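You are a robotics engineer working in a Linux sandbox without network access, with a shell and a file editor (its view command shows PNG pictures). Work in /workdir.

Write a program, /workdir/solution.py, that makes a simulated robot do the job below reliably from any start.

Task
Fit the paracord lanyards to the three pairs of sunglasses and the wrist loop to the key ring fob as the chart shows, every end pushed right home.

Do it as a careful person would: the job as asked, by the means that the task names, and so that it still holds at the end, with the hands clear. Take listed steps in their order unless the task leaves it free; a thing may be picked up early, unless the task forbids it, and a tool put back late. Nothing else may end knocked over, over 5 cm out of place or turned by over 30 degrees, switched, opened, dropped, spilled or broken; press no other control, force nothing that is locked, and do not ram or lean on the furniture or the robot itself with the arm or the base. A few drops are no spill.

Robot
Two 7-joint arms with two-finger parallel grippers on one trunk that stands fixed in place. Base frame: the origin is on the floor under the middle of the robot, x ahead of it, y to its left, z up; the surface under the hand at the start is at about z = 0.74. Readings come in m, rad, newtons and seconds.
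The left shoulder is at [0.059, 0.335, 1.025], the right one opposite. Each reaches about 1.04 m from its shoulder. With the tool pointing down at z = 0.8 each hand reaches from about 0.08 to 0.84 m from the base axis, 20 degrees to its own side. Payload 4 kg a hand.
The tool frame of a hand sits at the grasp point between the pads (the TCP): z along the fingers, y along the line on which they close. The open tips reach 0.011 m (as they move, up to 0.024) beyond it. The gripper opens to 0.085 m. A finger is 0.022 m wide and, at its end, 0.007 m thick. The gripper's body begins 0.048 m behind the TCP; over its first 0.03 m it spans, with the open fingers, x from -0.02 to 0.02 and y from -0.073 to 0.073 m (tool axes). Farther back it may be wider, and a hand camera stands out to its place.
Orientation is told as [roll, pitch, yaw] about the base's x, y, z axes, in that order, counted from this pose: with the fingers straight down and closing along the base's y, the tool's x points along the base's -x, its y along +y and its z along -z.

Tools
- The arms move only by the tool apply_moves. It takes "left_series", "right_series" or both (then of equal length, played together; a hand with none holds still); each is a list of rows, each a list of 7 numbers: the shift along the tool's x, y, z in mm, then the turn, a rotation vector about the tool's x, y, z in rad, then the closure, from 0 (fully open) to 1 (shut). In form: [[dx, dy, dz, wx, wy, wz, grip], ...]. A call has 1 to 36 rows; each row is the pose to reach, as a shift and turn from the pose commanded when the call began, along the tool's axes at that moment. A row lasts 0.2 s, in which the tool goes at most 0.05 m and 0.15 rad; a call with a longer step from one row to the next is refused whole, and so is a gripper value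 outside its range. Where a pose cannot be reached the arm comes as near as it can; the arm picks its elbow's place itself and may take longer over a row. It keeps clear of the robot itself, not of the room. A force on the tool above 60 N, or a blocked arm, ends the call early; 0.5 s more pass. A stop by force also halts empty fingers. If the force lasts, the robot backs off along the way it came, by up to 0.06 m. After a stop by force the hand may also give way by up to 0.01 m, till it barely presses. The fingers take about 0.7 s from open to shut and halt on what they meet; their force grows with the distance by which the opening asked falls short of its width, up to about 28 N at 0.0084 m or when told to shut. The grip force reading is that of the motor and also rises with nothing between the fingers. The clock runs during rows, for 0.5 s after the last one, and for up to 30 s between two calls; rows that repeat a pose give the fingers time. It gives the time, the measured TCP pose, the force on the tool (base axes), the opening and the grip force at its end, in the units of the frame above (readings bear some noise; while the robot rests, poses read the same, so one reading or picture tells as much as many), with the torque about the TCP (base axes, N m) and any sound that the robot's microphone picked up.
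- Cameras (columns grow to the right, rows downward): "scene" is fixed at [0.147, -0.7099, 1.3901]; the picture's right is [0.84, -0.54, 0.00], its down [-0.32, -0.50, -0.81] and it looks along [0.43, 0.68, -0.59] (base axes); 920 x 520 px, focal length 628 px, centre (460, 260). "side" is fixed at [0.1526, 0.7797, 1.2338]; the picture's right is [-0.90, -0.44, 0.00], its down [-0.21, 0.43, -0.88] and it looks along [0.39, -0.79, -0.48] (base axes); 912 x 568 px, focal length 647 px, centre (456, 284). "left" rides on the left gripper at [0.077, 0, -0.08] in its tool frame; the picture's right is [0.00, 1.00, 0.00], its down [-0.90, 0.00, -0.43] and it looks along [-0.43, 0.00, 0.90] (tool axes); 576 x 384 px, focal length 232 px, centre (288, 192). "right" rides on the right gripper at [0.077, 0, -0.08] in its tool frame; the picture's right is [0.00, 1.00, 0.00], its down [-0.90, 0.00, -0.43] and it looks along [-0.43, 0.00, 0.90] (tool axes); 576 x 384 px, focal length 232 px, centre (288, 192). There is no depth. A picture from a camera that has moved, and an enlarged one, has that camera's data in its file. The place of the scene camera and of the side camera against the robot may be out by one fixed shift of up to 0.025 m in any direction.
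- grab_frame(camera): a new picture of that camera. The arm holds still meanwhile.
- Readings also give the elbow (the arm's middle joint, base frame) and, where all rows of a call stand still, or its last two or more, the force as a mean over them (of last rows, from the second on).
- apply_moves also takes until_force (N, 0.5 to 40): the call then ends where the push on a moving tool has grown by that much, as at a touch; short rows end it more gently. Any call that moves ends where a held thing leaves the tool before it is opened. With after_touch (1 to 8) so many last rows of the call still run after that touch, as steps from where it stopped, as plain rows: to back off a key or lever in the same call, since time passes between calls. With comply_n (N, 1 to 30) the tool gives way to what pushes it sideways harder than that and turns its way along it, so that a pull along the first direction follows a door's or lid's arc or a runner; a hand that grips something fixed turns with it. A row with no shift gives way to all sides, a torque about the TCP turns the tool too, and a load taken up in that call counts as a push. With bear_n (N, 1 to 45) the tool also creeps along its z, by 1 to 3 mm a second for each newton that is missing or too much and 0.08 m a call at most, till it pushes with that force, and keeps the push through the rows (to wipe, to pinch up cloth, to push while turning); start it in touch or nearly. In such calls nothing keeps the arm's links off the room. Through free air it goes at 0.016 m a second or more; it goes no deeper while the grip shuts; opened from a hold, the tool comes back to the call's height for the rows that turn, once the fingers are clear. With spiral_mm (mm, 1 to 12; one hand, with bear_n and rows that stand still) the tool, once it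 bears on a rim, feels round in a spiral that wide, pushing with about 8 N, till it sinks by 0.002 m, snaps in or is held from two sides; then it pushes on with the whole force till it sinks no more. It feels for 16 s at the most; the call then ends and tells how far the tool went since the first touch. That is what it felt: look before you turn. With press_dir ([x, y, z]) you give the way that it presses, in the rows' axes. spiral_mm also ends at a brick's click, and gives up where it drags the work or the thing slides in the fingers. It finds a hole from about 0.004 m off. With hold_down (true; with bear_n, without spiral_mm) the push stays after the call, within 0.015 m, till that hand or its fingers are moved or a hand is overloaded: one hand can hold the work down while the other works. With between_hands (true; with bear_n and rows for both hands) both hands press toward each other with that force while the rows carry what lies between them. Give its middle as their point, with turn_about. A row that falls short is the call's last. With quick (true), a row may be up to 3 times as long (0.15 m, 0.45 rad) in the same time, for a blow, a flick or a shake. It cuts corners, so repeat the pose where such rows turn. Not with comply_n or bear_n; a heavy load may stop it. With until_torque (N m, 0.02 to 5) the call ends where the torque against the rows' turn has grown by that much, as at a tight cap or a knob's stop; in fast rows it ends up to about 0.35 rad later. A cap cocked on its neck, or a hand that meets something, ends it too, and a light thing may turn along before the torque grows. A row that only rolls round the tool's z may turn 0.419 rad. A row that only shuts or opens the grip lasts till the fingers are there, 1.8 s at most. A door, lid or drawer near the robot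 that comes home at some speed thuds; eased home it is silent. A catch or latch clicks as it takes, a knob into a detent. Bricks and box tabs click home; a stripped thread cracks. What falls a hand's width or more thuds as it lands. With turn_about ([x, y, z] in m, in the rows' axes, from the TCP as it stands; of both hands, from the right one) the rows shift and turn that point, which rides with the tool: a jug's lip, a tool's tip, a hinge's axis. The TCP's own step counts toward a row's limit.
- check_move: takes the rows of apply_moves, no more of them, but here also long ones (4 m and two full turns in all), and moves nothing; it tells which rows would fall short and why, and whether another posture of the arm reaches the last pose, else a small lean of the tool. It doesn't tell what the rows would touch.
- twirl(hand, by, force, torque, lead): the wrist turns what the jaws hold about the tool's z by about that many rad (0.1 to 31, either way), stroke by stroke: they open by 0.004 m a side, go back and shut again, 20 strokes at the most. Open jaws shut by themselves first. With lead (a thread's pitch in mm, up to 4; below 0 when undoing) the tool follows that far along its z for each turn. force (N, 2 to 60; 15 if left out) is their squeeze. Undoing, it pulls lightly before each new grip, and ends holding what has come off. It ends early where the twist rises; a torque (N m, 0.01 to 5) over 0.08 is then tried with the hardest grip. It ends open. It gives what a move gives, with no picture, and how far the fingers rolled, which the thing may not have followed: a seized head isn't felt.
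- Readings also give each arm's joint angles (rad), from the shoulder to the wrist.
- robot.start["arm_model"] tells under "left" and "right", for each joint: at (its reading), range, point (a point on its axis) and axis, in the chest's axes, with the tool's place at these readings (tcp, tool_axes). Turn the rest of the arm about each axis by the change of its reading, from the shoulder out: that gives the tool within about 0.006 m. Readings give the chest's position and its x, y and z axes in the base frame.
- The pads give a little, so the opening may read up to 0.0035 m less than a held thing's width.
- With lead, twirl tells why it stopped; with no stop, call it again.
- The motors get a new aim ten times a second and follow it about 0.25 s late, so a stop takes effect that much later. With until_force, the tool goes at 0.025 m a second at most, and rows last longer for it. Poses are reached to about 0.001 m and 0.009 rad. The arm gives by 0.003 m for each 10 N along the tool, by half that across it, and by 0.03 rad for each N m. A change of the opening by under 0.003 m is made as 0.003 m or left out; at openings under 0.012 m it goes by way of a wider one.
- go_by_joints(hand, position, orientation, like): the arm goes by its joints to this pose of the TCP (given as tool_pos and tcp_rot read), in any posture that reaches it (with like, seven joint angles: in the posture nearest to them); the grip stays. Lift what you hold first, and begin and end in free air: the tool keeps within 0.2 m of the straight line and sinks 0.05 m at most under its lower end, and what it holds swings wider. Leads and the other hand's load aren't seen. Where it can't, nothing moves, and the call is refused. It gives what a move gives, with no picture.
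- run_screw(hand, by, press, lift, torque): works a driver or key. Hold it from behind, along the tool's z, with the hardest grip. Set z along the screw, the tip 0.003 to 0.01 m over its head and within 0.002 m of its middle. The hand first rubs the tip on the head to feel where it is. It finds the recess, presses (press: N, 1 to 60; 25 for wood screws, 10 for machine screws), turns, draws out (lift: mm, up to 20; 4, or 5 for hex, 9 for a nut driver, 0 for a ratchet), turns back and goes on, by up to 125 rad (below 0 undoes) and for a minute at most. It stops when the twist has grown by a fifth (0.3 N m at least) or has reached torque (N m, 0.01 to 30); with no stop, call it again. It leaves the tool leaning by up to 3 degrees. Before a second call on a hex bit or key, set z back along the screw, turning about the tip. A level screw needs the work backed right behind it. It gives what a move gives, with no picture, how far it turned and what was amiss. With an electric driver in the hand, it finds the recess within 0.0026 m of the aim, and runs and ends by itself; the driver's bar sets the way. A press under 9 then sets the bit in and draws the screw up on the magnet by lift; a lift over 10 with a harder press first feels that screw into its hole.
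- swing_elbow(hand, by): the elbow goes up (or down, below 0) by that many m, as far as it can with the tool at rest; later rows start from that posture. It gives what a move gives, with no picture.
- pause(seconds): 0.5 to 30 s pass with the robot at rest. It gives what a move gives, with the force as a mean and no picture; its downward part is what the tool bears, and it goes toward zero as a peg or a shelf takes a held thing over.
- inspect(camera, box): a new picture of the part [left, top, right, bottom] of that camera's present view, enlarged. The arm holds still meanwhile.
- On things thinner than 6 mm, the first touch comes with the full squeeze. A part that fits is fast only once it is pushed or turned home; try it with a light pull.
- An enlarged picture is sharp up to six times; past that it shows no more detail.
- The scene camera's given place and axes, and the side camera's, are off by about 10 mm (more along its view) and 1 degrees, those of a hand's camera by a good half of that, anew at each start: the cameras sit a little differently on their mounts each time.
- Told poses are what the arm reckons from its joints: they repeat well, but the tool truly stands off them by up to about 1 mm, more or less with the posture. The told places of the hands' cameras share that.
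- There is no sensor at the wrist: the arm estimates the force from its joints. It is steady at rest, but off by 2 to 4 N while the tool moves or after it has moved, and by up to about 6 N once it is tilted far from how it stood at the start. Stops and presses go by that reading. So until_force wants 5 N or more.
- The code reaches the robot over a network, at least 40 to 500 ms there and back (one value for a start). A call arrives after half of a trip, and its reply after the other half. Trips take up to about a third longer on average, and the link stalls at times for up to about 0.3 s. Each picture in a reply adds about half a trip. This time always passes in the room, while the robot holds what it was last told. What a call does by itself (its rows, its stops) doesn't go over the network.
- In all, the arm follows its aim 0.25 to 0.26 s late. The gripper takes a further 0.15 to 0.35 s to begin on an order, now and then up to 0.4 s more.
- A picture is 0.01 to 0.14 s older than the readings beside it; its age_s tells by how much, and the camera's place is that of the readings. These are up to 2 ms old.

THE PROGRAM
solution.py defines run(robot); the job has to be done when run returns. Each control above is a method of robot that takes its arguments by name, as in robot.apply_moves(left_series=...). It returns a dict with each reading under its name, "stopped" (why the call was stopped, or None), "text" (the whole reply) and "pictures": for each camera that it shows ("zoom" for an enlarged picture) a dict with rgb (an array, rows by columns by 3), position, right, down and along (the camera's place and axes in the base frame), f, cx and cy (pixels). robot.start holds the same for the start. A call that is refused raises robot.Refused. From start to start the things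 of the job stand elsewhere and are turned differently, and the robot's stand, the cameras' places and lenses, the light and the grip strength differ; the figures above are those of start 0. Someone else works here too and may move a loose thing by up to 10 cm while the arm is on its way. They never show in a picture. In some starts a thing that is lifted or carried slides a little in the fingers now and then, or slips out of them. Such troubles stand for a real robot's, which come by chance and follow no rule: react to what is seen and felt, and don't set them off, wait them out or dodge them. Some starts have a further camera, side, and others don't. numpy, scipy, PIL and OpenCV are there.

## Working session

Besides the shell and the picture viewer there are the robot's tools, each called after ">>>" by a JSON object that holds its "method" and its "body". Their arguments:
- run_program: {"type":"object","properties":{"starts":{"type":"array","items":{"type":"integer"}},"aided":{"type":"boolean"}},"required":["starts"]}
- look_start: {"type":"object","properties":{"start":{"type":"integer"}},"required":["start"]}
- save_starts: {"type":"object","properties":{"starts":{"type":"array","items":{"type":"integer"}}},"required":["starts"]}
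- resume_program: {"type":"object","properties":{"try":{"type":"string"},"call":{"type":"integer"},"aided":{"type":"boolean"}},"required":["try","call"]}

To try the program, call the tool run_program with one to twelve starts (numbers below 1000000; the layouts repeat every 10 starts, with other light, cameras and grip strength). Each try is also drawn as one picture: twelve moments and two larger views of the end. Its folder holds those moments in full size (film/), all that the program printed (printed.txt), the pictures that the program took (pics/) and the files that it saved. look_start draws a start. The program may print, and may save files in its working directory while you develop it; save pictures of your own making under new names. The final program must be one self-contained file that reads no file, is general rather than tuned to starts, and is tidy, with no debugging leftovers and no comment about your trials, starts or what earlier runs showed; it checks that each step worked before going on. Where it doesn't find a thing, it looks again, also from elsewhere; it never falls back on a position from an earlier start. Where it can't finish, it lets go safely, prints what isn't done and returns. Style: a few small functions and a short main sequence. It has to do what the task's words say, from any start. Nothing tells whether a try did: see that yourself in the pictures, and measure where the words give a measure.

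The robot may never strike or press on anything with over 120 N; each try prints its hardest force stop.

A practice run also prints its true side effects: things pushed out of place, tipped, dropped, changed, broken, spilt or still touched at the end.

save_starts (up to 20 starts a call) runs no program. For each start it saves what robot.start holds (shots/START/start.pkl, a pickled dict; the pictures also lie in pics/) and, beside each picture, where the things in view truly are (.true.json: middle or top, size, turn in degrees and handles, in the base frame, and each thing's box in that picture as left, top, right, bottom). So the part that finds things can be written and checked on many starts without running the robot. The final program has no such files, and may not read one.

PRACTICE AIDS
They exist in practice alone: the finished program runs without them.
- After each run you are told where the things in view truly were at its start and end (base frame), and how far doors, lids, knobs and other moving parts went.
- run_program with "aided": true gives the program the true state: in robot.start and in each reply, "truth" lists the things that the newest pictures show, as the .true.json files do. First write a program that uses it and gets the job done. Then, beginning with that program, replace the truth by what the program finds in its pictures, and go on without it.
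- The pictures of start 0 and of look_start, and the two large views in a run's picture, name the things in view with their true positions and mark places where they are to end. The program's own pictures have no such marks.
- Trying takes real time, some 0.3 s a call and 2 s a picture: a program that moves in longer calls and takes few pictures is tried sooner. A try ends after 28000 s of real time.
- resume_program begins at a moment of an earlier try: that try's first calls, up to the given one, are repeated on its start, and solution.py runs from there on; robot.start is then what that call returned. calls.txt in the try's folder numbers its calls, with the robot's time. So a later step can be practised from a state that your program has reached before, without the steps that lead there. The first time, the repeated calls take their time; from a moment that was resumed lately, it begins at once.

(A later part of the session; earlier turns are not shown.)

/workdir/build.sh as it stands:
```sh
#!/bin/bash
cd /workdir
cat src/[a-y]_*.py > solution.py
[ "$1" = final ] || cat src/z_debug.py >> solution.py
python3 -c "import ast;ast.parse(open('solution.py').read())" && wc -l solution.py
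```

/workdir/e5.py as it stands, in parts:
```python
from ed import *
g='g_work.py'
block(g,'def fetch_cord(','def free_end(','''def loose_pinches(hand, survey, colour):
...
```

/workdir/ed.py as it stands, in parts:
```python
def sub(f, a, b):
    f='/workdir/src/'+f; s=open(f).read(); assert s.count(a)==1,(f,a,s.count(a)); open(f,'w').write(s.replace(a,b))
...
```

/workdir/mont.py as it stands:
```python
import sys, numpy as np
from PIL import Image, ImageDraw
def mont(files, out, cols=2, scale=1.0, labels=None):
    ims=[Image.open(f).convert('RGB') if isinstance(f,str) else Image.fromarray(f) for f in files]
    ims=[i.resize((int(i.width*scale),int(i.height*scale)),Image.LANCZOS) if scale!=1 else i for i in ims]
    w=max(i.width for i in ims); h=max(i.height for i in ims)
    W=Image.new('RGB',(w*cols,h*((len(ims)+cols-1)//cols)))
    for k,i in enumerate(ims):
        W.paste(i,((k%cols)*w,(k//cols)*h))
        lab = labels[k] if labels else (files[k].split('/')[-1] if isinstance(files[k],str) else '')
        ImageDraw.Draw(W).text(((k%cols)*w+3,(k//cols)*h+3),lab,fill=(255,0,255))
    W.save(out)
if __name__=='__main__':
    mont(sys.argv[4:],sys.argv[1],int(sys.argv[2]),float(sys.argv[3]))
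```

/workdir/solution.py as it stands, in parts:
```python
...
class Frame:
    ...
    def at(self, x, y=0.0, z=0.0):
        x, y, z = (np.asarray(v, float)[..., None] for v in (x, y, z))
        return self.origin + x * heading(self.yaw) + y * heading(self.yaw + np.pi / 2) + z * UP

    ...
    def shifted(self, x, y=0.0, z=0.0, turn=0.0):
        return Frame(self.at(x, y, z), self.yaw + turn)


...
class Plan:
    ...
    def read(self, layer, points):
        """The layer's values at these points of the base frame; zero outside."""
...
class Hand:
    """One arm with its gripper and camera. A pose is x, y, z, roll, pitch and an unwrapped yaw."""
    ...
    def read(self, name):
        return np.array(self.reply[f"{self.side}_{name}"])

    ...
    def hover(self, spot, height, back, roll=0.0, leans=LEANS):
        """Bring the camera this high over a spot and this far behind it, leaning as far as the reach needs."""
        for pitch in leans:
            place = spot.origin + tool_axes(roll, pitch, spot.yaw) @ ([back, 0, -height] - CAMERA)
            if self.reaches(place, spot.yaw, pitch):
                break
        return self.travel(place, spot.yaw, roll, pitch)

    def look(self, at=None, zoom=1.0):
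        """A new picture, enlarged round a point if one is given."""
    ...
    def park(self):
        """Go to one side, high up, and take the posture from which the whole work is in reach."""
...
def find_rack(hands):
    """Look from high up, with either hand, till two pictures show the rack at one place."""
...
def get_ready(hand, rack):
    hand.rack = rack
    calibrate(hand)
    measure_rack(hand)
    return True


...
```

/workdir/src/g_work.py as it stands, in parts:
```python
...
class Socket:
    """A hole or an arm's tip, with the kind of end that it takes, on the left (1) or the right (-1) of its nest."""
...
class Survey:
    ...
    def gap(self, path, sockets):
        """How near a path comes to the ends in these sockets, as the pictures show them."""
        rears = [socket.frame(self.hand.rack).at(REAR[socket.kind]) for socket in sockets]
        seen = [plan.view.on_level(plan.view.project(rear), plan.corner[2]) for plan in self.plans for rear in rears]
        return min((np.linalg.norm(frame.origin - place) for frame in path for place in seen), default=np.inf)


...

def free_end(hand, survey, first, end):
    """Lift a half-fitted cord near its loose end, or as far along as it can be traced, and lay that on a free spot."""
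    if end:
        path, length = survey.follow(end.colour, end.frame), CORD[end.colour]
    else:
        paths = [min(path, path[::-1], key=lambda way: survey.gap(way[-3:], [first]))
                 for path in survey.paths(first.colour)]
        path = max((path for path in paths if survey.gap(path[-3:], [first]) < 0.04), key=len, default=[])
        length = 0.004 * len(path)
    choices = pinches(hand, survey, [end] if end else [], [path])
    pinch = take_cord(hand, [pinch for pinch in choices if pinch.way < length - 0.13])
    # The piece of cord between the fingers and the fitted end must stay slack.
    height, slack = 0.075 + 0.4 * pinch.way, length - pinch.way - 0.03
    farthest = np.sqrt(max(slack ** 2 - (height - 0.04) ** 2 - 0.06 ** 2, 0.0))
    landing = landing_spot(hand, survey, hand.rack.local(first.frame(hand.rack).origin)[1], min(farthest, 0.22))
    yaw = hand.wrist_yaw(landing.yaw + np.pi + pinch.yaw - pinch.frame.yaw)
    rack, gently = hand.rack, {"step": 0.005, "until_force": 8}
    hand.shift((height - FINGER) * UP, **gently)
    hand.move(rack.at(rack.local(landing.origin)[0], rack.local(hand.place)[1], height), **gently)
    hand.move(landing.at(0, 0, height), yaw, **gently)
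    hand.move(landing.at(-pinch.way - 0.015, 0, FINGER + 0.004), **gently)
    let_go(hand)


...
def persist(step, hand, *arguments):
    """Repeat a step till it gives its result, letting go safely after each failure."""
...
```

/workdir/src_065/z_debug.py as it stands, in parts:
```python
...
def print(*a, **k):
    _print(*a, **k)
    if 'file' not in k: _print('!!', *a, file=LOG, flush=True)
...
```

```bash
cd /workdir && R=runs/068_start264; python3 mont.py v/m.png 4 0.6 $R/pics/{053,072,085,088,090,097,106,109,112,116,119,136,149,151,153,155}_zoom.png; sed -n 118,156p $R/calls.txt | awk '{printf "%s:%s:%s  ",$1,$2,substr($4,1,4)}'
```

```text
118:229.2:appl  119:231.2:appl  120:231.7:insp  121:234.0:appl  122:234.4:insp  123:237.5:appl  124:237.8:insp  125:240.9:appl  126:241.3:insp  127:246.6:appl  128:250.2:appl  129:254.4:appl  130:255.4:appl  131:256.9:appl  132:260.7:appl  133:263.5:appl  134:271.5:appl  135:274.8:appl  136:277.3:appl  137:278.7:appl  138:280.1:appl  139:285.0:appl  140:289.4:appl  141:289.8:insp  142:292.2:appl  143:292.6:insp  144:294.3:appl  145:294.6:insp  146:296.3:appl  147:296.6:insp  148:298.5:appl  149:298.8:insp  150:300.6:appl  151:303.5:appl  152:306.2:go_b  153:308.7:appl  154:309.0:insp  155:311.4:appl  156:311.7:insp  
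```

View /workdir/v/m.png

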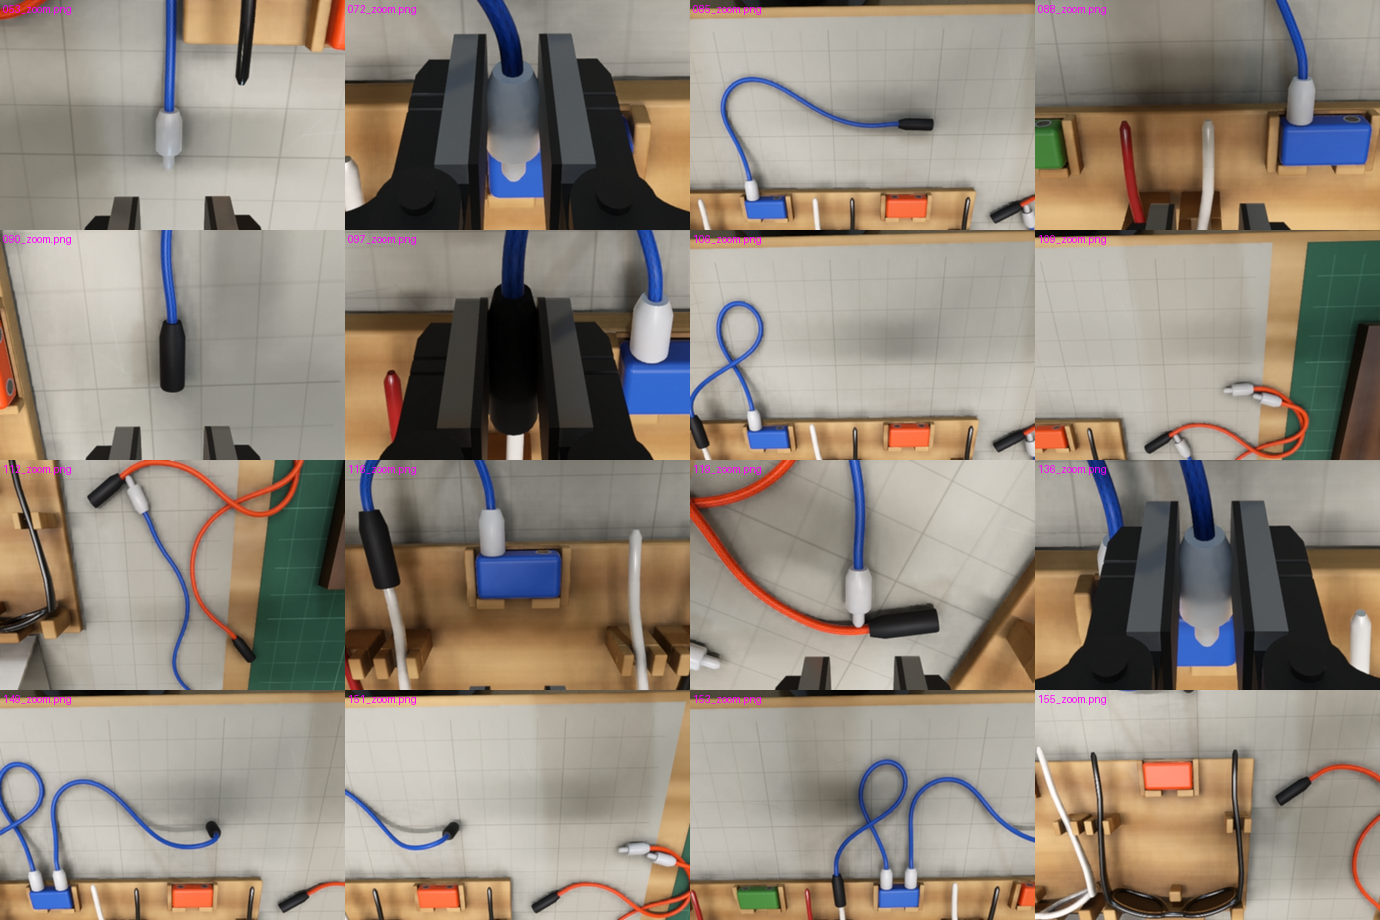

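```bash
cd /workdir && R=runs/068_start264; python3 mont.py v/m.png 4 0.6 $R/pics/{174,176,178,180,182,188,190,195,203,221,223,241}_zoom.png; ls $R/pics | grep -E "^(149|155)"; cat lib.py; grep -n "free_end" runs/0{53,59,64,67}*/log.txt | cut -c1-150
```

```text
149_zoom.json
149_zoom.png
155_zoom.json
155_zoom.png
import glob,pickle,json,sys,time
exec(''.join(open(f).read() for f in sorted(glob.glob('/workdir/src/[a-y]_*.py'))))
from mont import mont
np.set_printoptions(precision=1, suppress=True, linewidth=170)
def load(run,n):
    pic,mount,cast,z,rack=pickle.load(open(f'{run}/meta.pkl','rb'))[n]
    f=glob.glob(f'{run}/d{n:03d}_*')[0]
    pic=dict(pic,rgb=cv2.imread(f)[...,::-1].copy())
    return Plan(View(pic,mount),cast,z),Frame(*rack)
def draw(plan,ends):
    im=plan.view.rgb.copy()
    for e in ends:
        o=np.array(OUTLINE[e.kind]); o=np.vstack([o,o[::-1]*[1,-1]])
        px=plan.view.project(e.frame.at(o[:,0],o[:,1]))
        cv2.polylines(im,[(px*16).astype(np.int32)],True,(255,0,255),1,cv2.LINE_AA,4)
        cv2.putText(im,f'{e.colour[0]}{e.kind[0]}{e.score:.2f}',tuple(px[0].astype(int)+[8,0]),0,0.5,(255,255,0),1)
    return im
def old_plans(keys=('survey','close')):
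    M=pickle.load(open('/workdir/v/mounts.pkl','rb'))
    for (s,c),m in M.items():
        D=pickle.load(open(f'/workdir/runs/009_start{s}/data.pkl','rb')); d=D[c]
        for key in keys:
            for k,p in enumerate(d[key]): yield f'{s}{c[0]}{key[0]}{k}',Plan(View(p,m),d['cast'],0.746),[t for t in D['truth'] if 'size' in t]

import os,types
def old_module(d='src_026'):
    m=types.ModuleType('old'); sys.modules['old']=m; exec(''.join(open(f).read() for f in sorted(glob.glob(f'/workdir/{d}/[a-y]_*.py'))),m.__dict__); return m
_casts={}
def shots(pattern,runs='02[1-6]'):
    for run in sorted(glob.glob(f'/workdir/runs/{runs}_*')):
        if not os.path.exists(run+'/meta.pkl'): continue
        M=pickle.load(open(run+'/meta.pkl','rb'))
        for f in sorted(glob.glob(run+'/d*_add.jpg')):
            n=int(f.split('/')[-1][1:4]); key=(run,tuple(M[n][2]))
            if key not in _casts: _casts[key]=colour_cast(cv2.imread(f)[...,::-1])
        for f in sorted(glob.glob(f'{run}/d*_{pattern}.jpg')):
            n=int(f.split('/')[-1][1:4]); pic,mount,cast,z,rack=M[n]
            yield f'{run[14:]}:{n}',dict(pic,rgb=cv2.imread(f)[...,::-1].copy()),mount,_casts[run,tuple(cast)],z,Frame(*rack)
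def gained(pic,g): return dict(pic,rgb=np.clip(pic['rgb']*float(g),0,255).astype(np.uint8))
runs/053_start223/log.txt:191:c418 > free_end (survey, left yellow plug, yp[ -75 -432]-85/1.00)
runs/053_start226/log.txt:201:c452 > free_end (survey, left yellow plug, yp[ -75 -444]-88/1.00)
runs/059_start233/log.txt:188:c425 > free_end (survey, left yellow plug, yp[ -73 -434]-86/1.00)
runs/059_start236/log.txt:218:c525 > free_end (survey, left yellow plug, yp[ -76 -441]-88/1.00)
runs/059_start238/log.txt:25:c67 > free_end (survey, right blue plug, bs[-45 138]76/0.96)
runs/064_start244/log.txt:85:c197 > free_end (survey, right orange sleeve, op[-134  238]87/1.00)
runs/064_start246/log.txt:170:c389 > free_end (survey, right green plug, gs[ -48 -297]-86/0.94)
runs/064_start246/log.txt:207:c458 > free_end (survey, left yellow plug, yp[ -75 -445]-87/1.00)
runs/067_start253/log.txt:192:c433 > free_end (survey, left yellow plug, yp[ -74 -442]-86/1.00)
runs/067_start254/log.txt:214:c490 > free_end (survey, left yellow plug, yp[ -74 -442]-84/1.00)
runs/067_start256/log.txt:199:c463 > free_end (survey, left yellow plug, yp[ -74 -443]-88/1.00)
```

View /workdir/v/m.png

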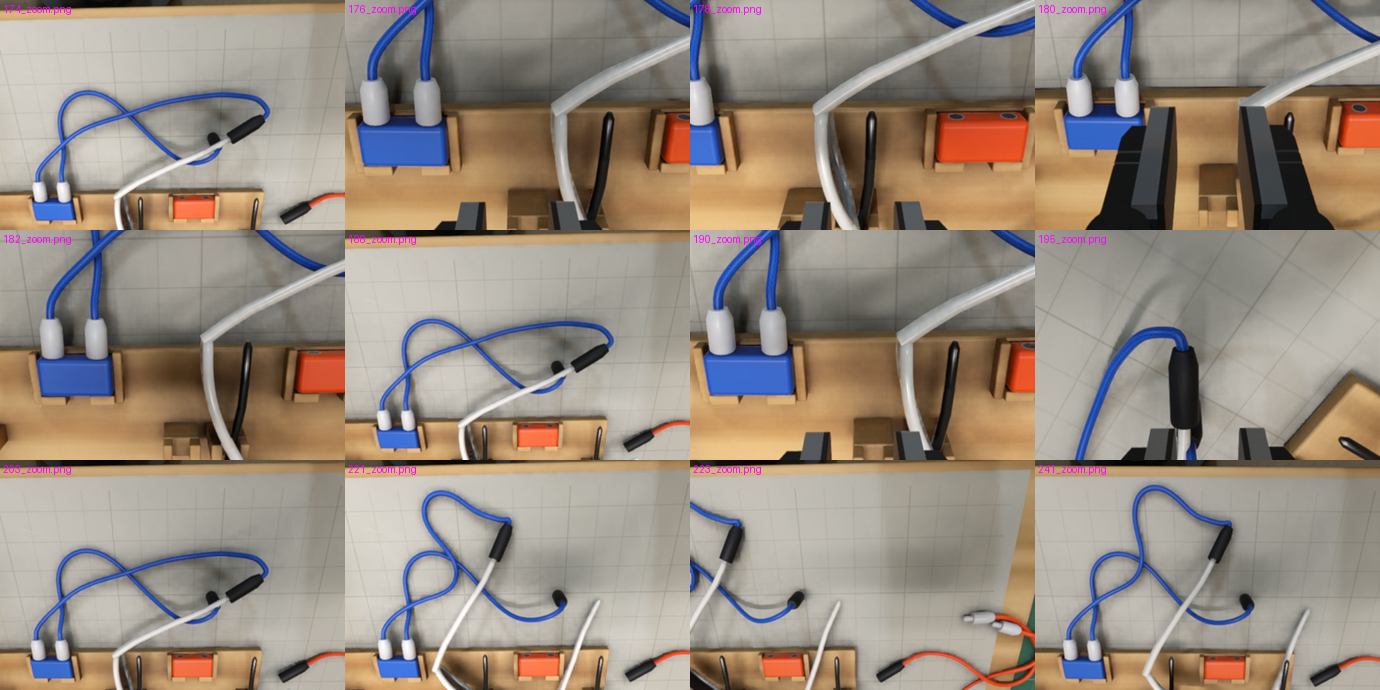

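```bash
cd /workdir && cat > /tmp/e1.py <<'EOF'
from ed import sub, block
sub('g_work.py','''def free_end(hand, survey, first, end):
''','''def half_fitted_path(hand, survey, first):
    """The longest trace that leads to this fitted end, and neither to nor from another one."""
    others = [socket for socket in hand.fitted if socket != first]
    paths = [way for path in survey.paths(first.colour) for way in (path, path[::-1])
             if survey.gap(way[-3:], [first]) < min(0.04, survey.gap(way[-3:], others))
             and survey.gap(way[:3], hand.fitted) > 0.04]
    return max(paths, key=len, default=[])


def free_end(hand, survey, first, end):
''')
sub('g_work.py','''        paths = [min(path, path[::-1], key=lambda way: survey.gap(way[-3:], [first]))
                 for path in survey.paths(first.colour)]
        path = max((path for path in paths if survey.gap(path[-3:], [first]) < 0.04), key=len, default=[])
''','''        path = half_fitted_path(hand, survey, first)
''')
EOF
PYTHONPATH=. python3 /tmp/e1.py; cat > x.py <<'EOF'

def run(robot):
    h = Hand(robot, 'left'); h.first_picture = robot.grab_frame(camera='left')['pictures']['left']
    h.park()
    rack = find_rack([h]); get_ready(h, rack)
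    h.fitted = [Socket('blue', 'plug', -1), Socket('blue', 'sleeve', -1), Socket('blue', 'plug', 1)]
    print(persist(fit_second_end, h, Socket('blue', 'sleeve', 1), h.fitted[-1]))
    h.hover(h.rack.shifted(0.0, 0.1), 0.33, 0.05); cv2.imwrite('end.jpg', h.look(h.rack.at(0.0, 0.1), 1.6).rgb[..., ::-1])
EOF
./build.sh; cat x.py >> solution.py; sed -n 110,120p runs/068_start264/calls.txt
```

```text
1235 solution.py
110 214.9 s apply_moves
111 216.0 s apply_moves
112 218.6 s apply_moves
113 221.2 s apply_moves
114 224.0 s apply_moves
115 225.3 s apply_moves
116 226.7 s apply_moves
117 228.2 s apply_moves
118 229.2 s apply_moves
119 231.2 s apply_moves
120 231.7 s inspect
```

>>> {"method": "resume_program", "body": {"try": "068_start264", "call": 120}}

```text
start 264: the program crashed; ended at 232 s after 0 calls; force stops 0; side effects: none; picture: runs/069_start264/film.png
truly, at the start (base frame, m): orange lanyard cord middle [0.493, 0.44, 0.744]; orange cord sleeve middle [0.606, 0.458, 0.746], turned 156.0 degrees; orange cord plug middle [0.403, 0.444, 0.746], turned 163.0 degrees; orange lanyard cord middle [0.439, 0.433, 0.744]; orange cord plug middle [0.393, 0.414, 0.746], turned 3.0 degrees; orange cord sleeve middle [0.454, 0.326, 0.746], turned -145.0 degrees; blue lanyard cord middle [0.593, 0.395, 0.743]; blue cord sleeve middle [0.722, 0.448, 0.746], turned -74.0 degrees; blue cord plug middle [0.458, 0.352, 0.746], turned -65.0 degrees; blue lanyard cord middle [0.527, 0.294, 0.743]; blue cord plug middle [0.378, 0.292, 0.746], turned -90.0 degrees; blue cord sleeve middle [0.678, 0.293, 0.746], turned -90.0 degrees; green lanyard cord middle [0.45, -0.228, 0.743]; green cord sleeve middle [0.598, -0.257, 0.746], turned -101.0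 degrees; green cord plug middle [0.304, -0.199, 0.746], turned -101.0 degrees; green lanyard cord middle [0.523, -0.299, 0.743]
truly, at the end (base frame, m): orange lanyard cord middle [0.492, 0.439, 0.744]; orange cord sleeve middle [0.605, 0.457, 0.746], turned 157.0 degrees; orange cord plug middle [0.403, 0.444, 0.746], turned 163.0 degrees; orange lanyard cord middle [0.439, 0.433, 0.744]; orange cord plug middle [0.393, 0.414, 0.746], turned 3.0 degrees; orange cord sleeve middle [0.454, 0.326, 0.746], turned 71.0 degrees; blue lanyard cord middle [0.36, 0.136, 0.756]; blue cord sleeve middle [0.368, 0.23, 0.756], turned 92.0 degrees; blue cord plug middle [0.421, 0.075, 0.76], turned 91.0 degrees; blue lanyard cord middle [0.356, 0.035, 0.751]; blue cord plug middle [0.421, 0.05, 0.76], turned 91.0 degrees; blue cord sleeve middle [0.42, 0.002, 0.779], turned 103.0 degrees; green lanyard cord middle [0.45, -0.228, 0.743]; green cord sleeve middle [0.598, -0.257, 0.746], turned -101.0 degrees; green cord plug middle [0.304, -0.199, 0.746], turned -101.0 degrees; green lanyard cord middle [0.523, -0.299, 0.743]
Traceback (most recent call last):
  File "solution.py", line 1238, in run
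    h = Hand(robot, 'left'); h.first_picture = robot.grab_frame(camera='left')['pictures']['left']
  File "solution.py", line 1223, in hinit
    def hinit(self, *a): _hinit(self, *a); HANDS.append(self)
                         ~~~~~~^^^^^^^^^^
  File "solution.py", line 446, in __init__
    self.first_picture, self.first_pose = robot.start["pictures"][side], self.pose.copy()
                                          ~~~~~~~~~~~~~~~~~~~~~~~^^^^^^
KeyError: 'left'
```

```bash
cd /workdir && sed -i "s/    h = Hand(robot, 'left'); h.first_picture = .*/    robot.start['pictures'].update(robot.grab_frame(camera='left')['pictures']); h = Hand(robot, 'left')/" x.py && ./build.sh && cat x.py >> solution.py
```

```text
1235 solution.py
```

>>> {"method": "resume_program", "body": {"try": "068_start264", "call": 120}}

```text
start 264: the program ran to its end; ended at 383 s after 70 calls; force stops 0; side effects: none; picture: runs/070_start264/film.png
truly, at the start (base frame, m): orange lanyard cord middle [0.493, 0.44, 0.744]; orange cord sleeve middle [0.606, 0.458, 0.746], turned 156.0 degrees; orange cord plug middle [0.403, 0.444, 0.746], turned 163.0 degrees; orange lanyard cord middle [0.439, 0.433, 0.744]; orange cord plug middle [0.393, 0.414, 0.746], turned 3.0 degrees; orange cord sleeve middle [0.454, 0.326, 0.746], turned -145.0 degrees; blue lanyard cord middle [0.593, 0.395, 0.743]; blue cord sleeve middle [0.722, 0.448, 0.746], turned -74.0 degrees; blue cord plug middle [0.458, 0.352, 0.746], turned -65.0 degrees; blue lanyard cord middle [0.527, 0.294, 0.743]; blue cord plug middle [0.378, 0.292, 0.746], turned -90.0 degrees; blue cord sleeve middle [0.678, 0.293, 0.746], turned -90.0 degrees; green lanyard cord middle [0.45, -0.228, 0.743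]; green cord sleeve middle [0.598, -0.257, 0.746], turned -101.0 degrees; green cord plug middle [0.304, -0.199, 0.746], turned -101.0 degrees; green lanyard cord middle [0.523, -0.299, 0.743]
truly, at the end (base frame, m): orange lanyard cord middle [0.492, 0.439, 0.744]; orange cord sleeve middle [0.605, 0.457, 0.746], turned 157.0 degrees; orange cord plug middle [0.403, 0.444, 0.746], turned 163.0 degrees; orange lanyard cord middle [0.439, 0.433, 0.744]; orange cord plug middle [0.393, 0.414, 0.746], turned 3.0 degrees; orange cord sleeve middle [0.454, 0.326, 0.746], turned 71.0 degrees; blue lanyard cord middle [0.345, 0.102, 0.753]; blue cord sleeve middle [0.42, 0.124, 0.779], turned 86.0 degrees; blue cord plug middle [0.419, 0.077, 0.762], turned 85.0 degrees; blue lanyard cord middle [0.35, 0.041, 0.752]; blue cord plug middle [0.418, 0.051, 0.762], turned 87.0 degrees; blue cord sleeve middle [0.41, 0.013, 0.78], turned -88.0 degrees; green lanyard cord middle [0.45, -0.228, 0.743]; green cord sleeve middle [0.598, -0.257, 0.746], turned -101.0 degrees; green cord plug middle [0.304, -0.199, 0.746], turned -101.0 degrees; green lanyard cord middle [0.523, -0.299, 0.743]
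left blue sleeve
```

```bash
cd /workdir && R=runs/070_start264; sed -n '/fit_second_end/,$p' $R/log.txt | cut -c1-190; python3 mont.py v/m.png 3 0.7 $(ls $R/d*_add.jpg | tail -5) $R/end.jpg
```

```text
c28 > fit_second_end (left blue sleeve, left blue plug)
survey [30] os[ 16 277]-53/0.86c0.00
survey [30, 32] op[-35 367]-89/1.00c0.13X op[-18 396]-108/1.00c0.17X os[ 17 277]-54/0.88c0.00
survey [30, 32, 34] op[-35 367]-89/1.00c0.13X op[-18 396]-108/1.00c0.17X os[ 17 277]-54/0.88c0.00
survey [30, 32, 34, 36] op[-35 367]-89/1.00c0.13X op[-18 396]-108/1.00c0.17X os[ 17 277]-55/0.91c0.00
c36 > free_end (survey, left blue plug, None)
c36 > take_cord (34 items)
   c39 t311 move l [-71.4  89.6  35.6] err [0.2 0.1 0.1] yaw3.73 w17.9 F [-0.5 -2.3  2. ] 
   c40 t316 move l [-71.2  89.6  23.9] err [ 0.   0.1 -4.2] yaw3.73 w17.9 F [ 0.5 -1.6  2. ]  stopped in row 16 (left hand): FORCE
c42 < take_cord P(F[-71.2  89.7   6. ]-146 s104 p0.0 c0.13)
c42 < landing_spot F[-115.   115.9    0. ]90
   c43 t323 move l [-71.5  90.5 117.7] err [ 0.3 -0.9  0.1] yaw3.73 w3.5 F [ 0.5 -0.9 -2.2] 
   c44 t325 move l [-115.5   90.2  115.9] err [ 0.5 -0.6  0.7] yaw3.73 w3.5 F [ 2.1  0.  -1.4] 
   c45 t328 move l [-115.2  116.5  115.5] err [ 0.2 -0.6  1.1] yaw4.71 w3.5 F [ 2.5 -1.9 -1.1] 
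   c46 t335 move l [-115.5   -3.1   28.5] err [ 0.5  0.  -0.8] yaw4.71 w3.5 F [-0.1  0.4  2.8] 
c48 > fit_second_end (left blue sleeve, left blue plug)
survey [52] bs[-97 100]75/0.92c0.00 os[ 16 277]-53/0.86c0.00
c54 < see_tip F[-12.9  54.3  40. ]0
c54 < see_socket F[-12.9  54.3  40. ]0
   c58 t359 move l [-94.  113.6  26. ] err [ 0.5 -0.5 -0.3] yaw1.31 w17.6 F [ 1.4 -1.2  0.8] 
c60 > push_home (left blue sleeve, F[-12.9  54.3  40. ]0, 20.1)
   held [ 0.2 -0.9] h20.1
   c63 t368 move l [-39.6  55.1  60.3] err [0.5 0.1 0.2] yaw-0.00 w12.2 F [-1.2 -0.2  1.1] 
c63 < line_up F[-39.1  55.2  60.5]0
   c64 t376 move l [-8.3 61.6 58.7] err [19.2 -6.3  1.8] yaw0.00 w12.2 F [-1.8  0.4 -0.5]  heard: snap stopped in row 34 (left hand): FORCE
c66 < fit_second_end left blue sleeve
!! left blue sleeve
```

View /workdir/v/m.png

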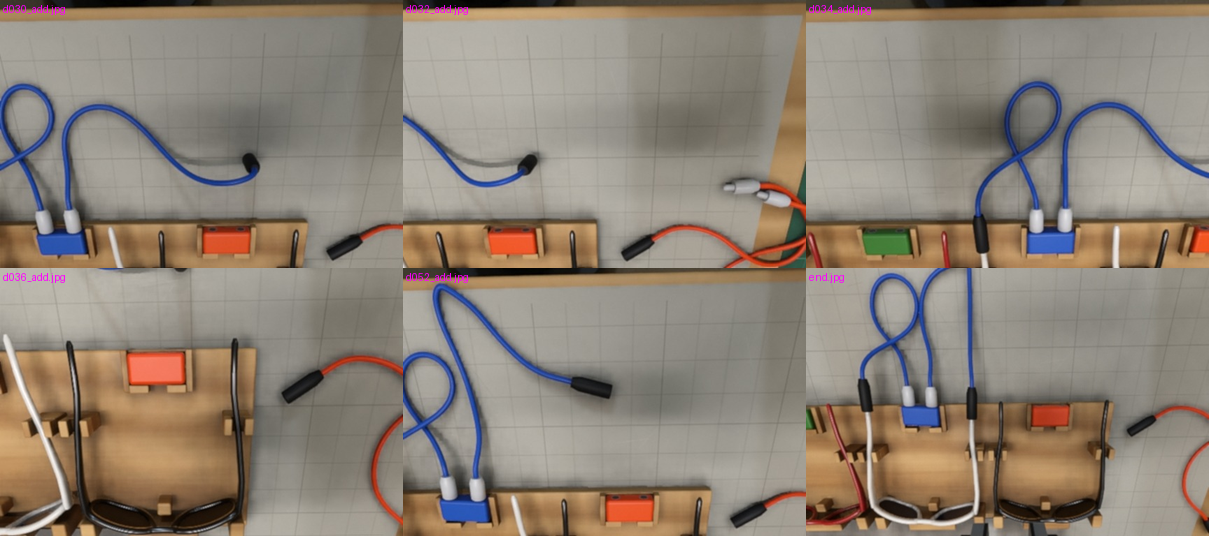

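```bash
cd /workdir && R=runs/068_start263; python3 mont.py v/m.png 5 0.48 $(ls $R/pics/*_zoom.png | tail -20)
```

```text
(no output)
```

View /workdir/v/m.png

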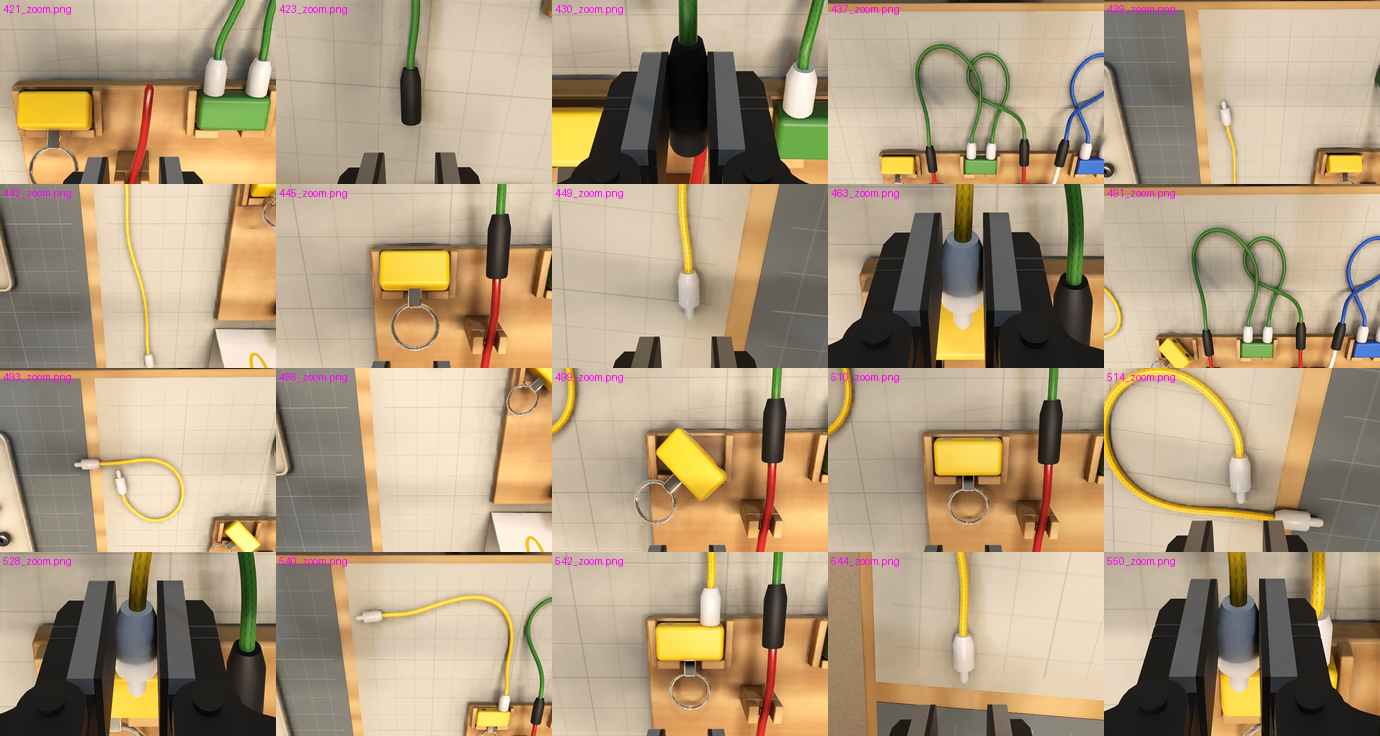

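```bash
cd /workdir && awk '$1>=405 && $1<=452 {printf "%s:%s:%s  ",$1,$2,substr($4,1,4)}' runs/068_start263/calls.txt; cat runs/068_start263/pics/463_zoom.json | head -c 700
```

```text
405:666.9:appl  406:667.7:appl  407:672.3:appl  408:675.6:appl  409:676.8:appl  410:678.6:appl  411:680.2:appl  412:681.6:appl  413:683.8:appl  414:683.9:insp  415:686.2:appl  416:687.0:appl  417:689.4:appl  418:691.8:appl  419:694.4:appl  420:696.0:appl  421:697.6:appl  422:699.2:appl  423:702.0:appl  424:703.6:appl  425:705.6:appl  426:712.4:appl  427:713.8:appl  428:718.5:appl  429:719.9:appl  430:720.9:appl  431:722.9:appl  432:724.1:appl  433:725.3:appl  434:726.5:appl  435:727.3:appl  436:731.9:appl  437:733.5:appl  438:735.3:go_b  439:737.7:appl  440:737.8:insp  441:740.7:appl  442:740.8:insp  443:741.8:appl  444:743.8:appl  445:743.9:insp  446:745.6:appl  447:747.2:appl  448:747.3:insp  449:752.1:appl  450:754.8:appl  451:756.0:appl  452:757.0:appl  {"position": [0.3576, -0.1804, 0.8896], "right": [-0.0077, 1.0, -0.0013], "down": [0.9024, 0.0075, 0.4308], "along": [0.4308, 0.0021, -0.9024], "f": 930.1, "cx": 300.0, "cy": -60.0, "age_s": 0.045}
```

```bash
cd /workdir && ./build.sh final && wc -l solution.py && python3 -c "import ast;ast.parse(open('solution.py').read())" && grep -n -i -E "truth|open\(|pickle|imwrite|debug|start[0-9]" solution.py; cat build.sh; sed -n 1,140p solution.py
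```

```text
1141 solution.py
1141 solution.py
#!/bin/bash
cd /workdir
cat src/[a-y]_*.py > solution.py
[ "$1" = final ] || cat src/z_debug.py >> solution.py
python3 -c "import ast;ast.parse(open('solution.py').read())" && wc -l solution.py
"""Fit the lanyards to three pairs of sunglasses and the wrist loop to the key ring fob.

Each hand calibrates its camera, measures the rack and fits the cords that lie on its side. It takes a
cord by one end, lays it out in front of the rack and pushes that end home; then the other end follows.
As on the chart, a lanyard joins an arm's tip to the nearer hole in the block of its own colour.
Lengths are in metres and angles in radians.
"""
from contextlib import suppress
from dataclasses import dataclass

import cv2
import numpy as np
from scipy.ndimage import median_filter
from scipy.optimize import least_squares
from scipy.spatial.transform import Rotation

UP = np.array([0.0, 0.0, 1.0])
TABLE_Z = 0.74

# The rack, in its own frame: the origin on the table under the middle of the blue block's face,
# x the way the ends are pushed on, y to the left. Holes and tips lie to either side of a nest's middle.
NEST_Y = {"orange": 0.148, "blue": 0.0, "green": -0.148, "yellow": -0.254}
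BOARD_X, BOARD_Y, BOARD_Z = (-0.004, 0.17), {1: 0.22, -1: -0.286}, 0.012
BLOCK = (0.022, 0.042, 0.016)
HOLE_Y, HOLE_Z = 0.0125, 0.020
TIP_X, TIP_Y, TIP_Z = -0.009, 0.056, 0.040

# The cords and their ends. Distances along an end count from where the cord enters it.
CORD = {"orange": 0.272, "blue": 0.272, "green": 0.272, "yellow": 0.25}
CORD_RADIUS, RADIUS = 0.0022, 0.006
LENGTH = {"plug": 0.030, "sleeve": 0.033}
OUTLINE = {"plug": [(0, 0.004), (0.0047, 0.006), (0.0212, 0.006), (0.0214, 0.0028), (0.028, 0.0028), (0.030, 0.0018)],
           "sleeve": [(0, 0.004), (0.007, 0.006), (0.033, 0.006)]}
HOLD = {"plug": 0.0045, "sleeve": 0.013}  # where the fingers grip an end
LEVEL_LENGTH = {"plug": (0.0285, 0.0321), "sleeve": (0.0303, 0.0353)}  # how long an end looks that is held level
REAR = {"plug": -0.0212, "sleeve": -0.0155}  # where a fitted end begins, from its hole or tip
GAP = 0.006  # between an end and its hole or tip before the push

# The hands.
CAMERA = np.array([0.077, 0.0, -0.08])  # in the tool's frame
FINGER = 0.0237  # from the tool's point to the tips of the nearly shut fingers
OPEN = 0.018  # wide enough for an end, and narrow enough for the room beside it
CLEAR_Z = 0.11  # the height that clears the rack
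LEANS = (0.0, -0.1, -0.2, -0.3, -0.4, -0.5)
POSTURE = [-0.2, 0.7, -0.7, 1.6, 0.5, 1.1, 2.4]

# Hue and its spread in degrees, and the least saturation.
CORD_HUES = {"orange": (13, 9, 0.48), "yellow": (48, 11, 0.52), "green": (109, 30, 0.33), "blue": (224, 20, 0.38)}
BLOCK_HUES = {"orange": (12, 13, 0.33), "yellow": (54, 16, 0.44), "green": (110, 36, 0.22), "blue": (224, 24, 0.26)}
WOOD_HUE = (33, 19, 0.27)
LEAST_SCORE = {"plug": 0.76, "sleeve": 0.6}  # for an outline to count as an end


class Trouble(Exception):
    """A step did not work."""


def wrap(angle):
    return (angle + np.pi) % (2 * np.pi) - np.pi


def heading(yaw):
    return np.array([np.cos(yaw), np.sin(yaw), 0.0])


@dataclass
class Frame:
    """A level frame: a place, and a turn about the vertical."""
    origin: np.ndarray
    yaw: float

    def at(self, x, y=0.0, z=0.0):
        x, y, z = (np.asarray(v, float)[..., None] for v in (x, y, z))
        return self.origin + x * heading(self.yaw) + y * heading(self.yaw + np.pi / 2) + z * UP

    def local(self, points):
        return (points - self.origin) @ np.column_stack([heading(self.yaw), heading(self.yaw + np.pi / 2), UP])

    def shifted(self, x, y=0.0, z=0.0, turn=0.0):
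        return Frame(self.at(x, y, z), self.yaw + turn)


# ---------------------------------------------------------------- pictures

class View:
    """A picture and its camera, corrected by the error of the camera's mount."""

    def __init__(self, picture, mount):
        told = np.column_stack([picture["right"], picture["down"], picture["along"]])
        self.picture = picture
        self.rgb = picture["rgb"]
        self.position = picture["position"] + told @ mount[:3]
        self.axes = told @ Rotation.from_rotvec(mount[3:]).as_matrix()
        self.f = picture["f"]
        self.centre = np.array([picture["cx"], picture["cy"]]) - 0.5

    def project(self, points):
        seen = (points - self.position) @ self.axes
        return self.centre + self.f * seen[..., :2] / np.maximum(seen[..., 2:], 1e-6)

    def rays(self, pixels):
        slopes = (np.asarray(pixels, float) - self.centre) / self.f
        rays = np.concatenate([slopes, np.ones_like(slopes[..., :1])], -1) @ self.axes.T
        return rays / np.linalg.norm(rays, axis=-1, keepdims=True)

    def on_level(self, pixels, z):
        rays = self.rays(pixels)
        return self.position + rays * (z - self.position[2]) / rays[..., 2:]

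    def sample(self, points):
        """The colours at a grid of points, and which of them the picture shows above the fingers."""
        pixels = self.project(points).astype(np.float32)
        height, width = self.rgb.shape[:2]
        lowest = min(height - 1, self.centre[1] + 0.13 * self.f)
        shown = ((pixels >= 0) & (pixels <= [width - 1, lowest])).all(-1)
        colours = cv2.remap(self.rgb.astype(np.float32), pixels, None, cv2.INTER_LINEAR,
                            borderMode=cv2.BORDER_REPLICATE)
        return colours, shown


def grid(frame, x_span, y_span, pitch):
    """Points in the frame's plane; rows run along its x and columns along its y."""
    xs = np.arange(x_span[0], x_span[1] + pitch / 2, pitch)
    ys = np.arange(y_span[0], y_span[1] + pitch / 2, pitch)
    return frame.at(xs[:, None], ys[None, :])


def colour_cast(rgb):
    """The camera's colour for grey, taken from the mat: the brightest pale thing that is not overexposed."""
    pixels = rgb[:220:2, ::2].reshape(-1, 3).astype(np.float32) + 1
    pale = pixels[(pixels.min(1) > 0.62 * pixels.max(1)) & (pixels.max(1) < 253)]
    if not len(pale):
        return np.ones(3, np.float32)
    mat = pale[pale[:, 1] >= 0.8 * np.percentile(pale[:, 1], 95)]
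    return np.median(mat / mat.mean(1, keepdims=True), 0)


def ramp(values, low, high):
    return np.clip((values - low) / (high - low), 0, 1)
```

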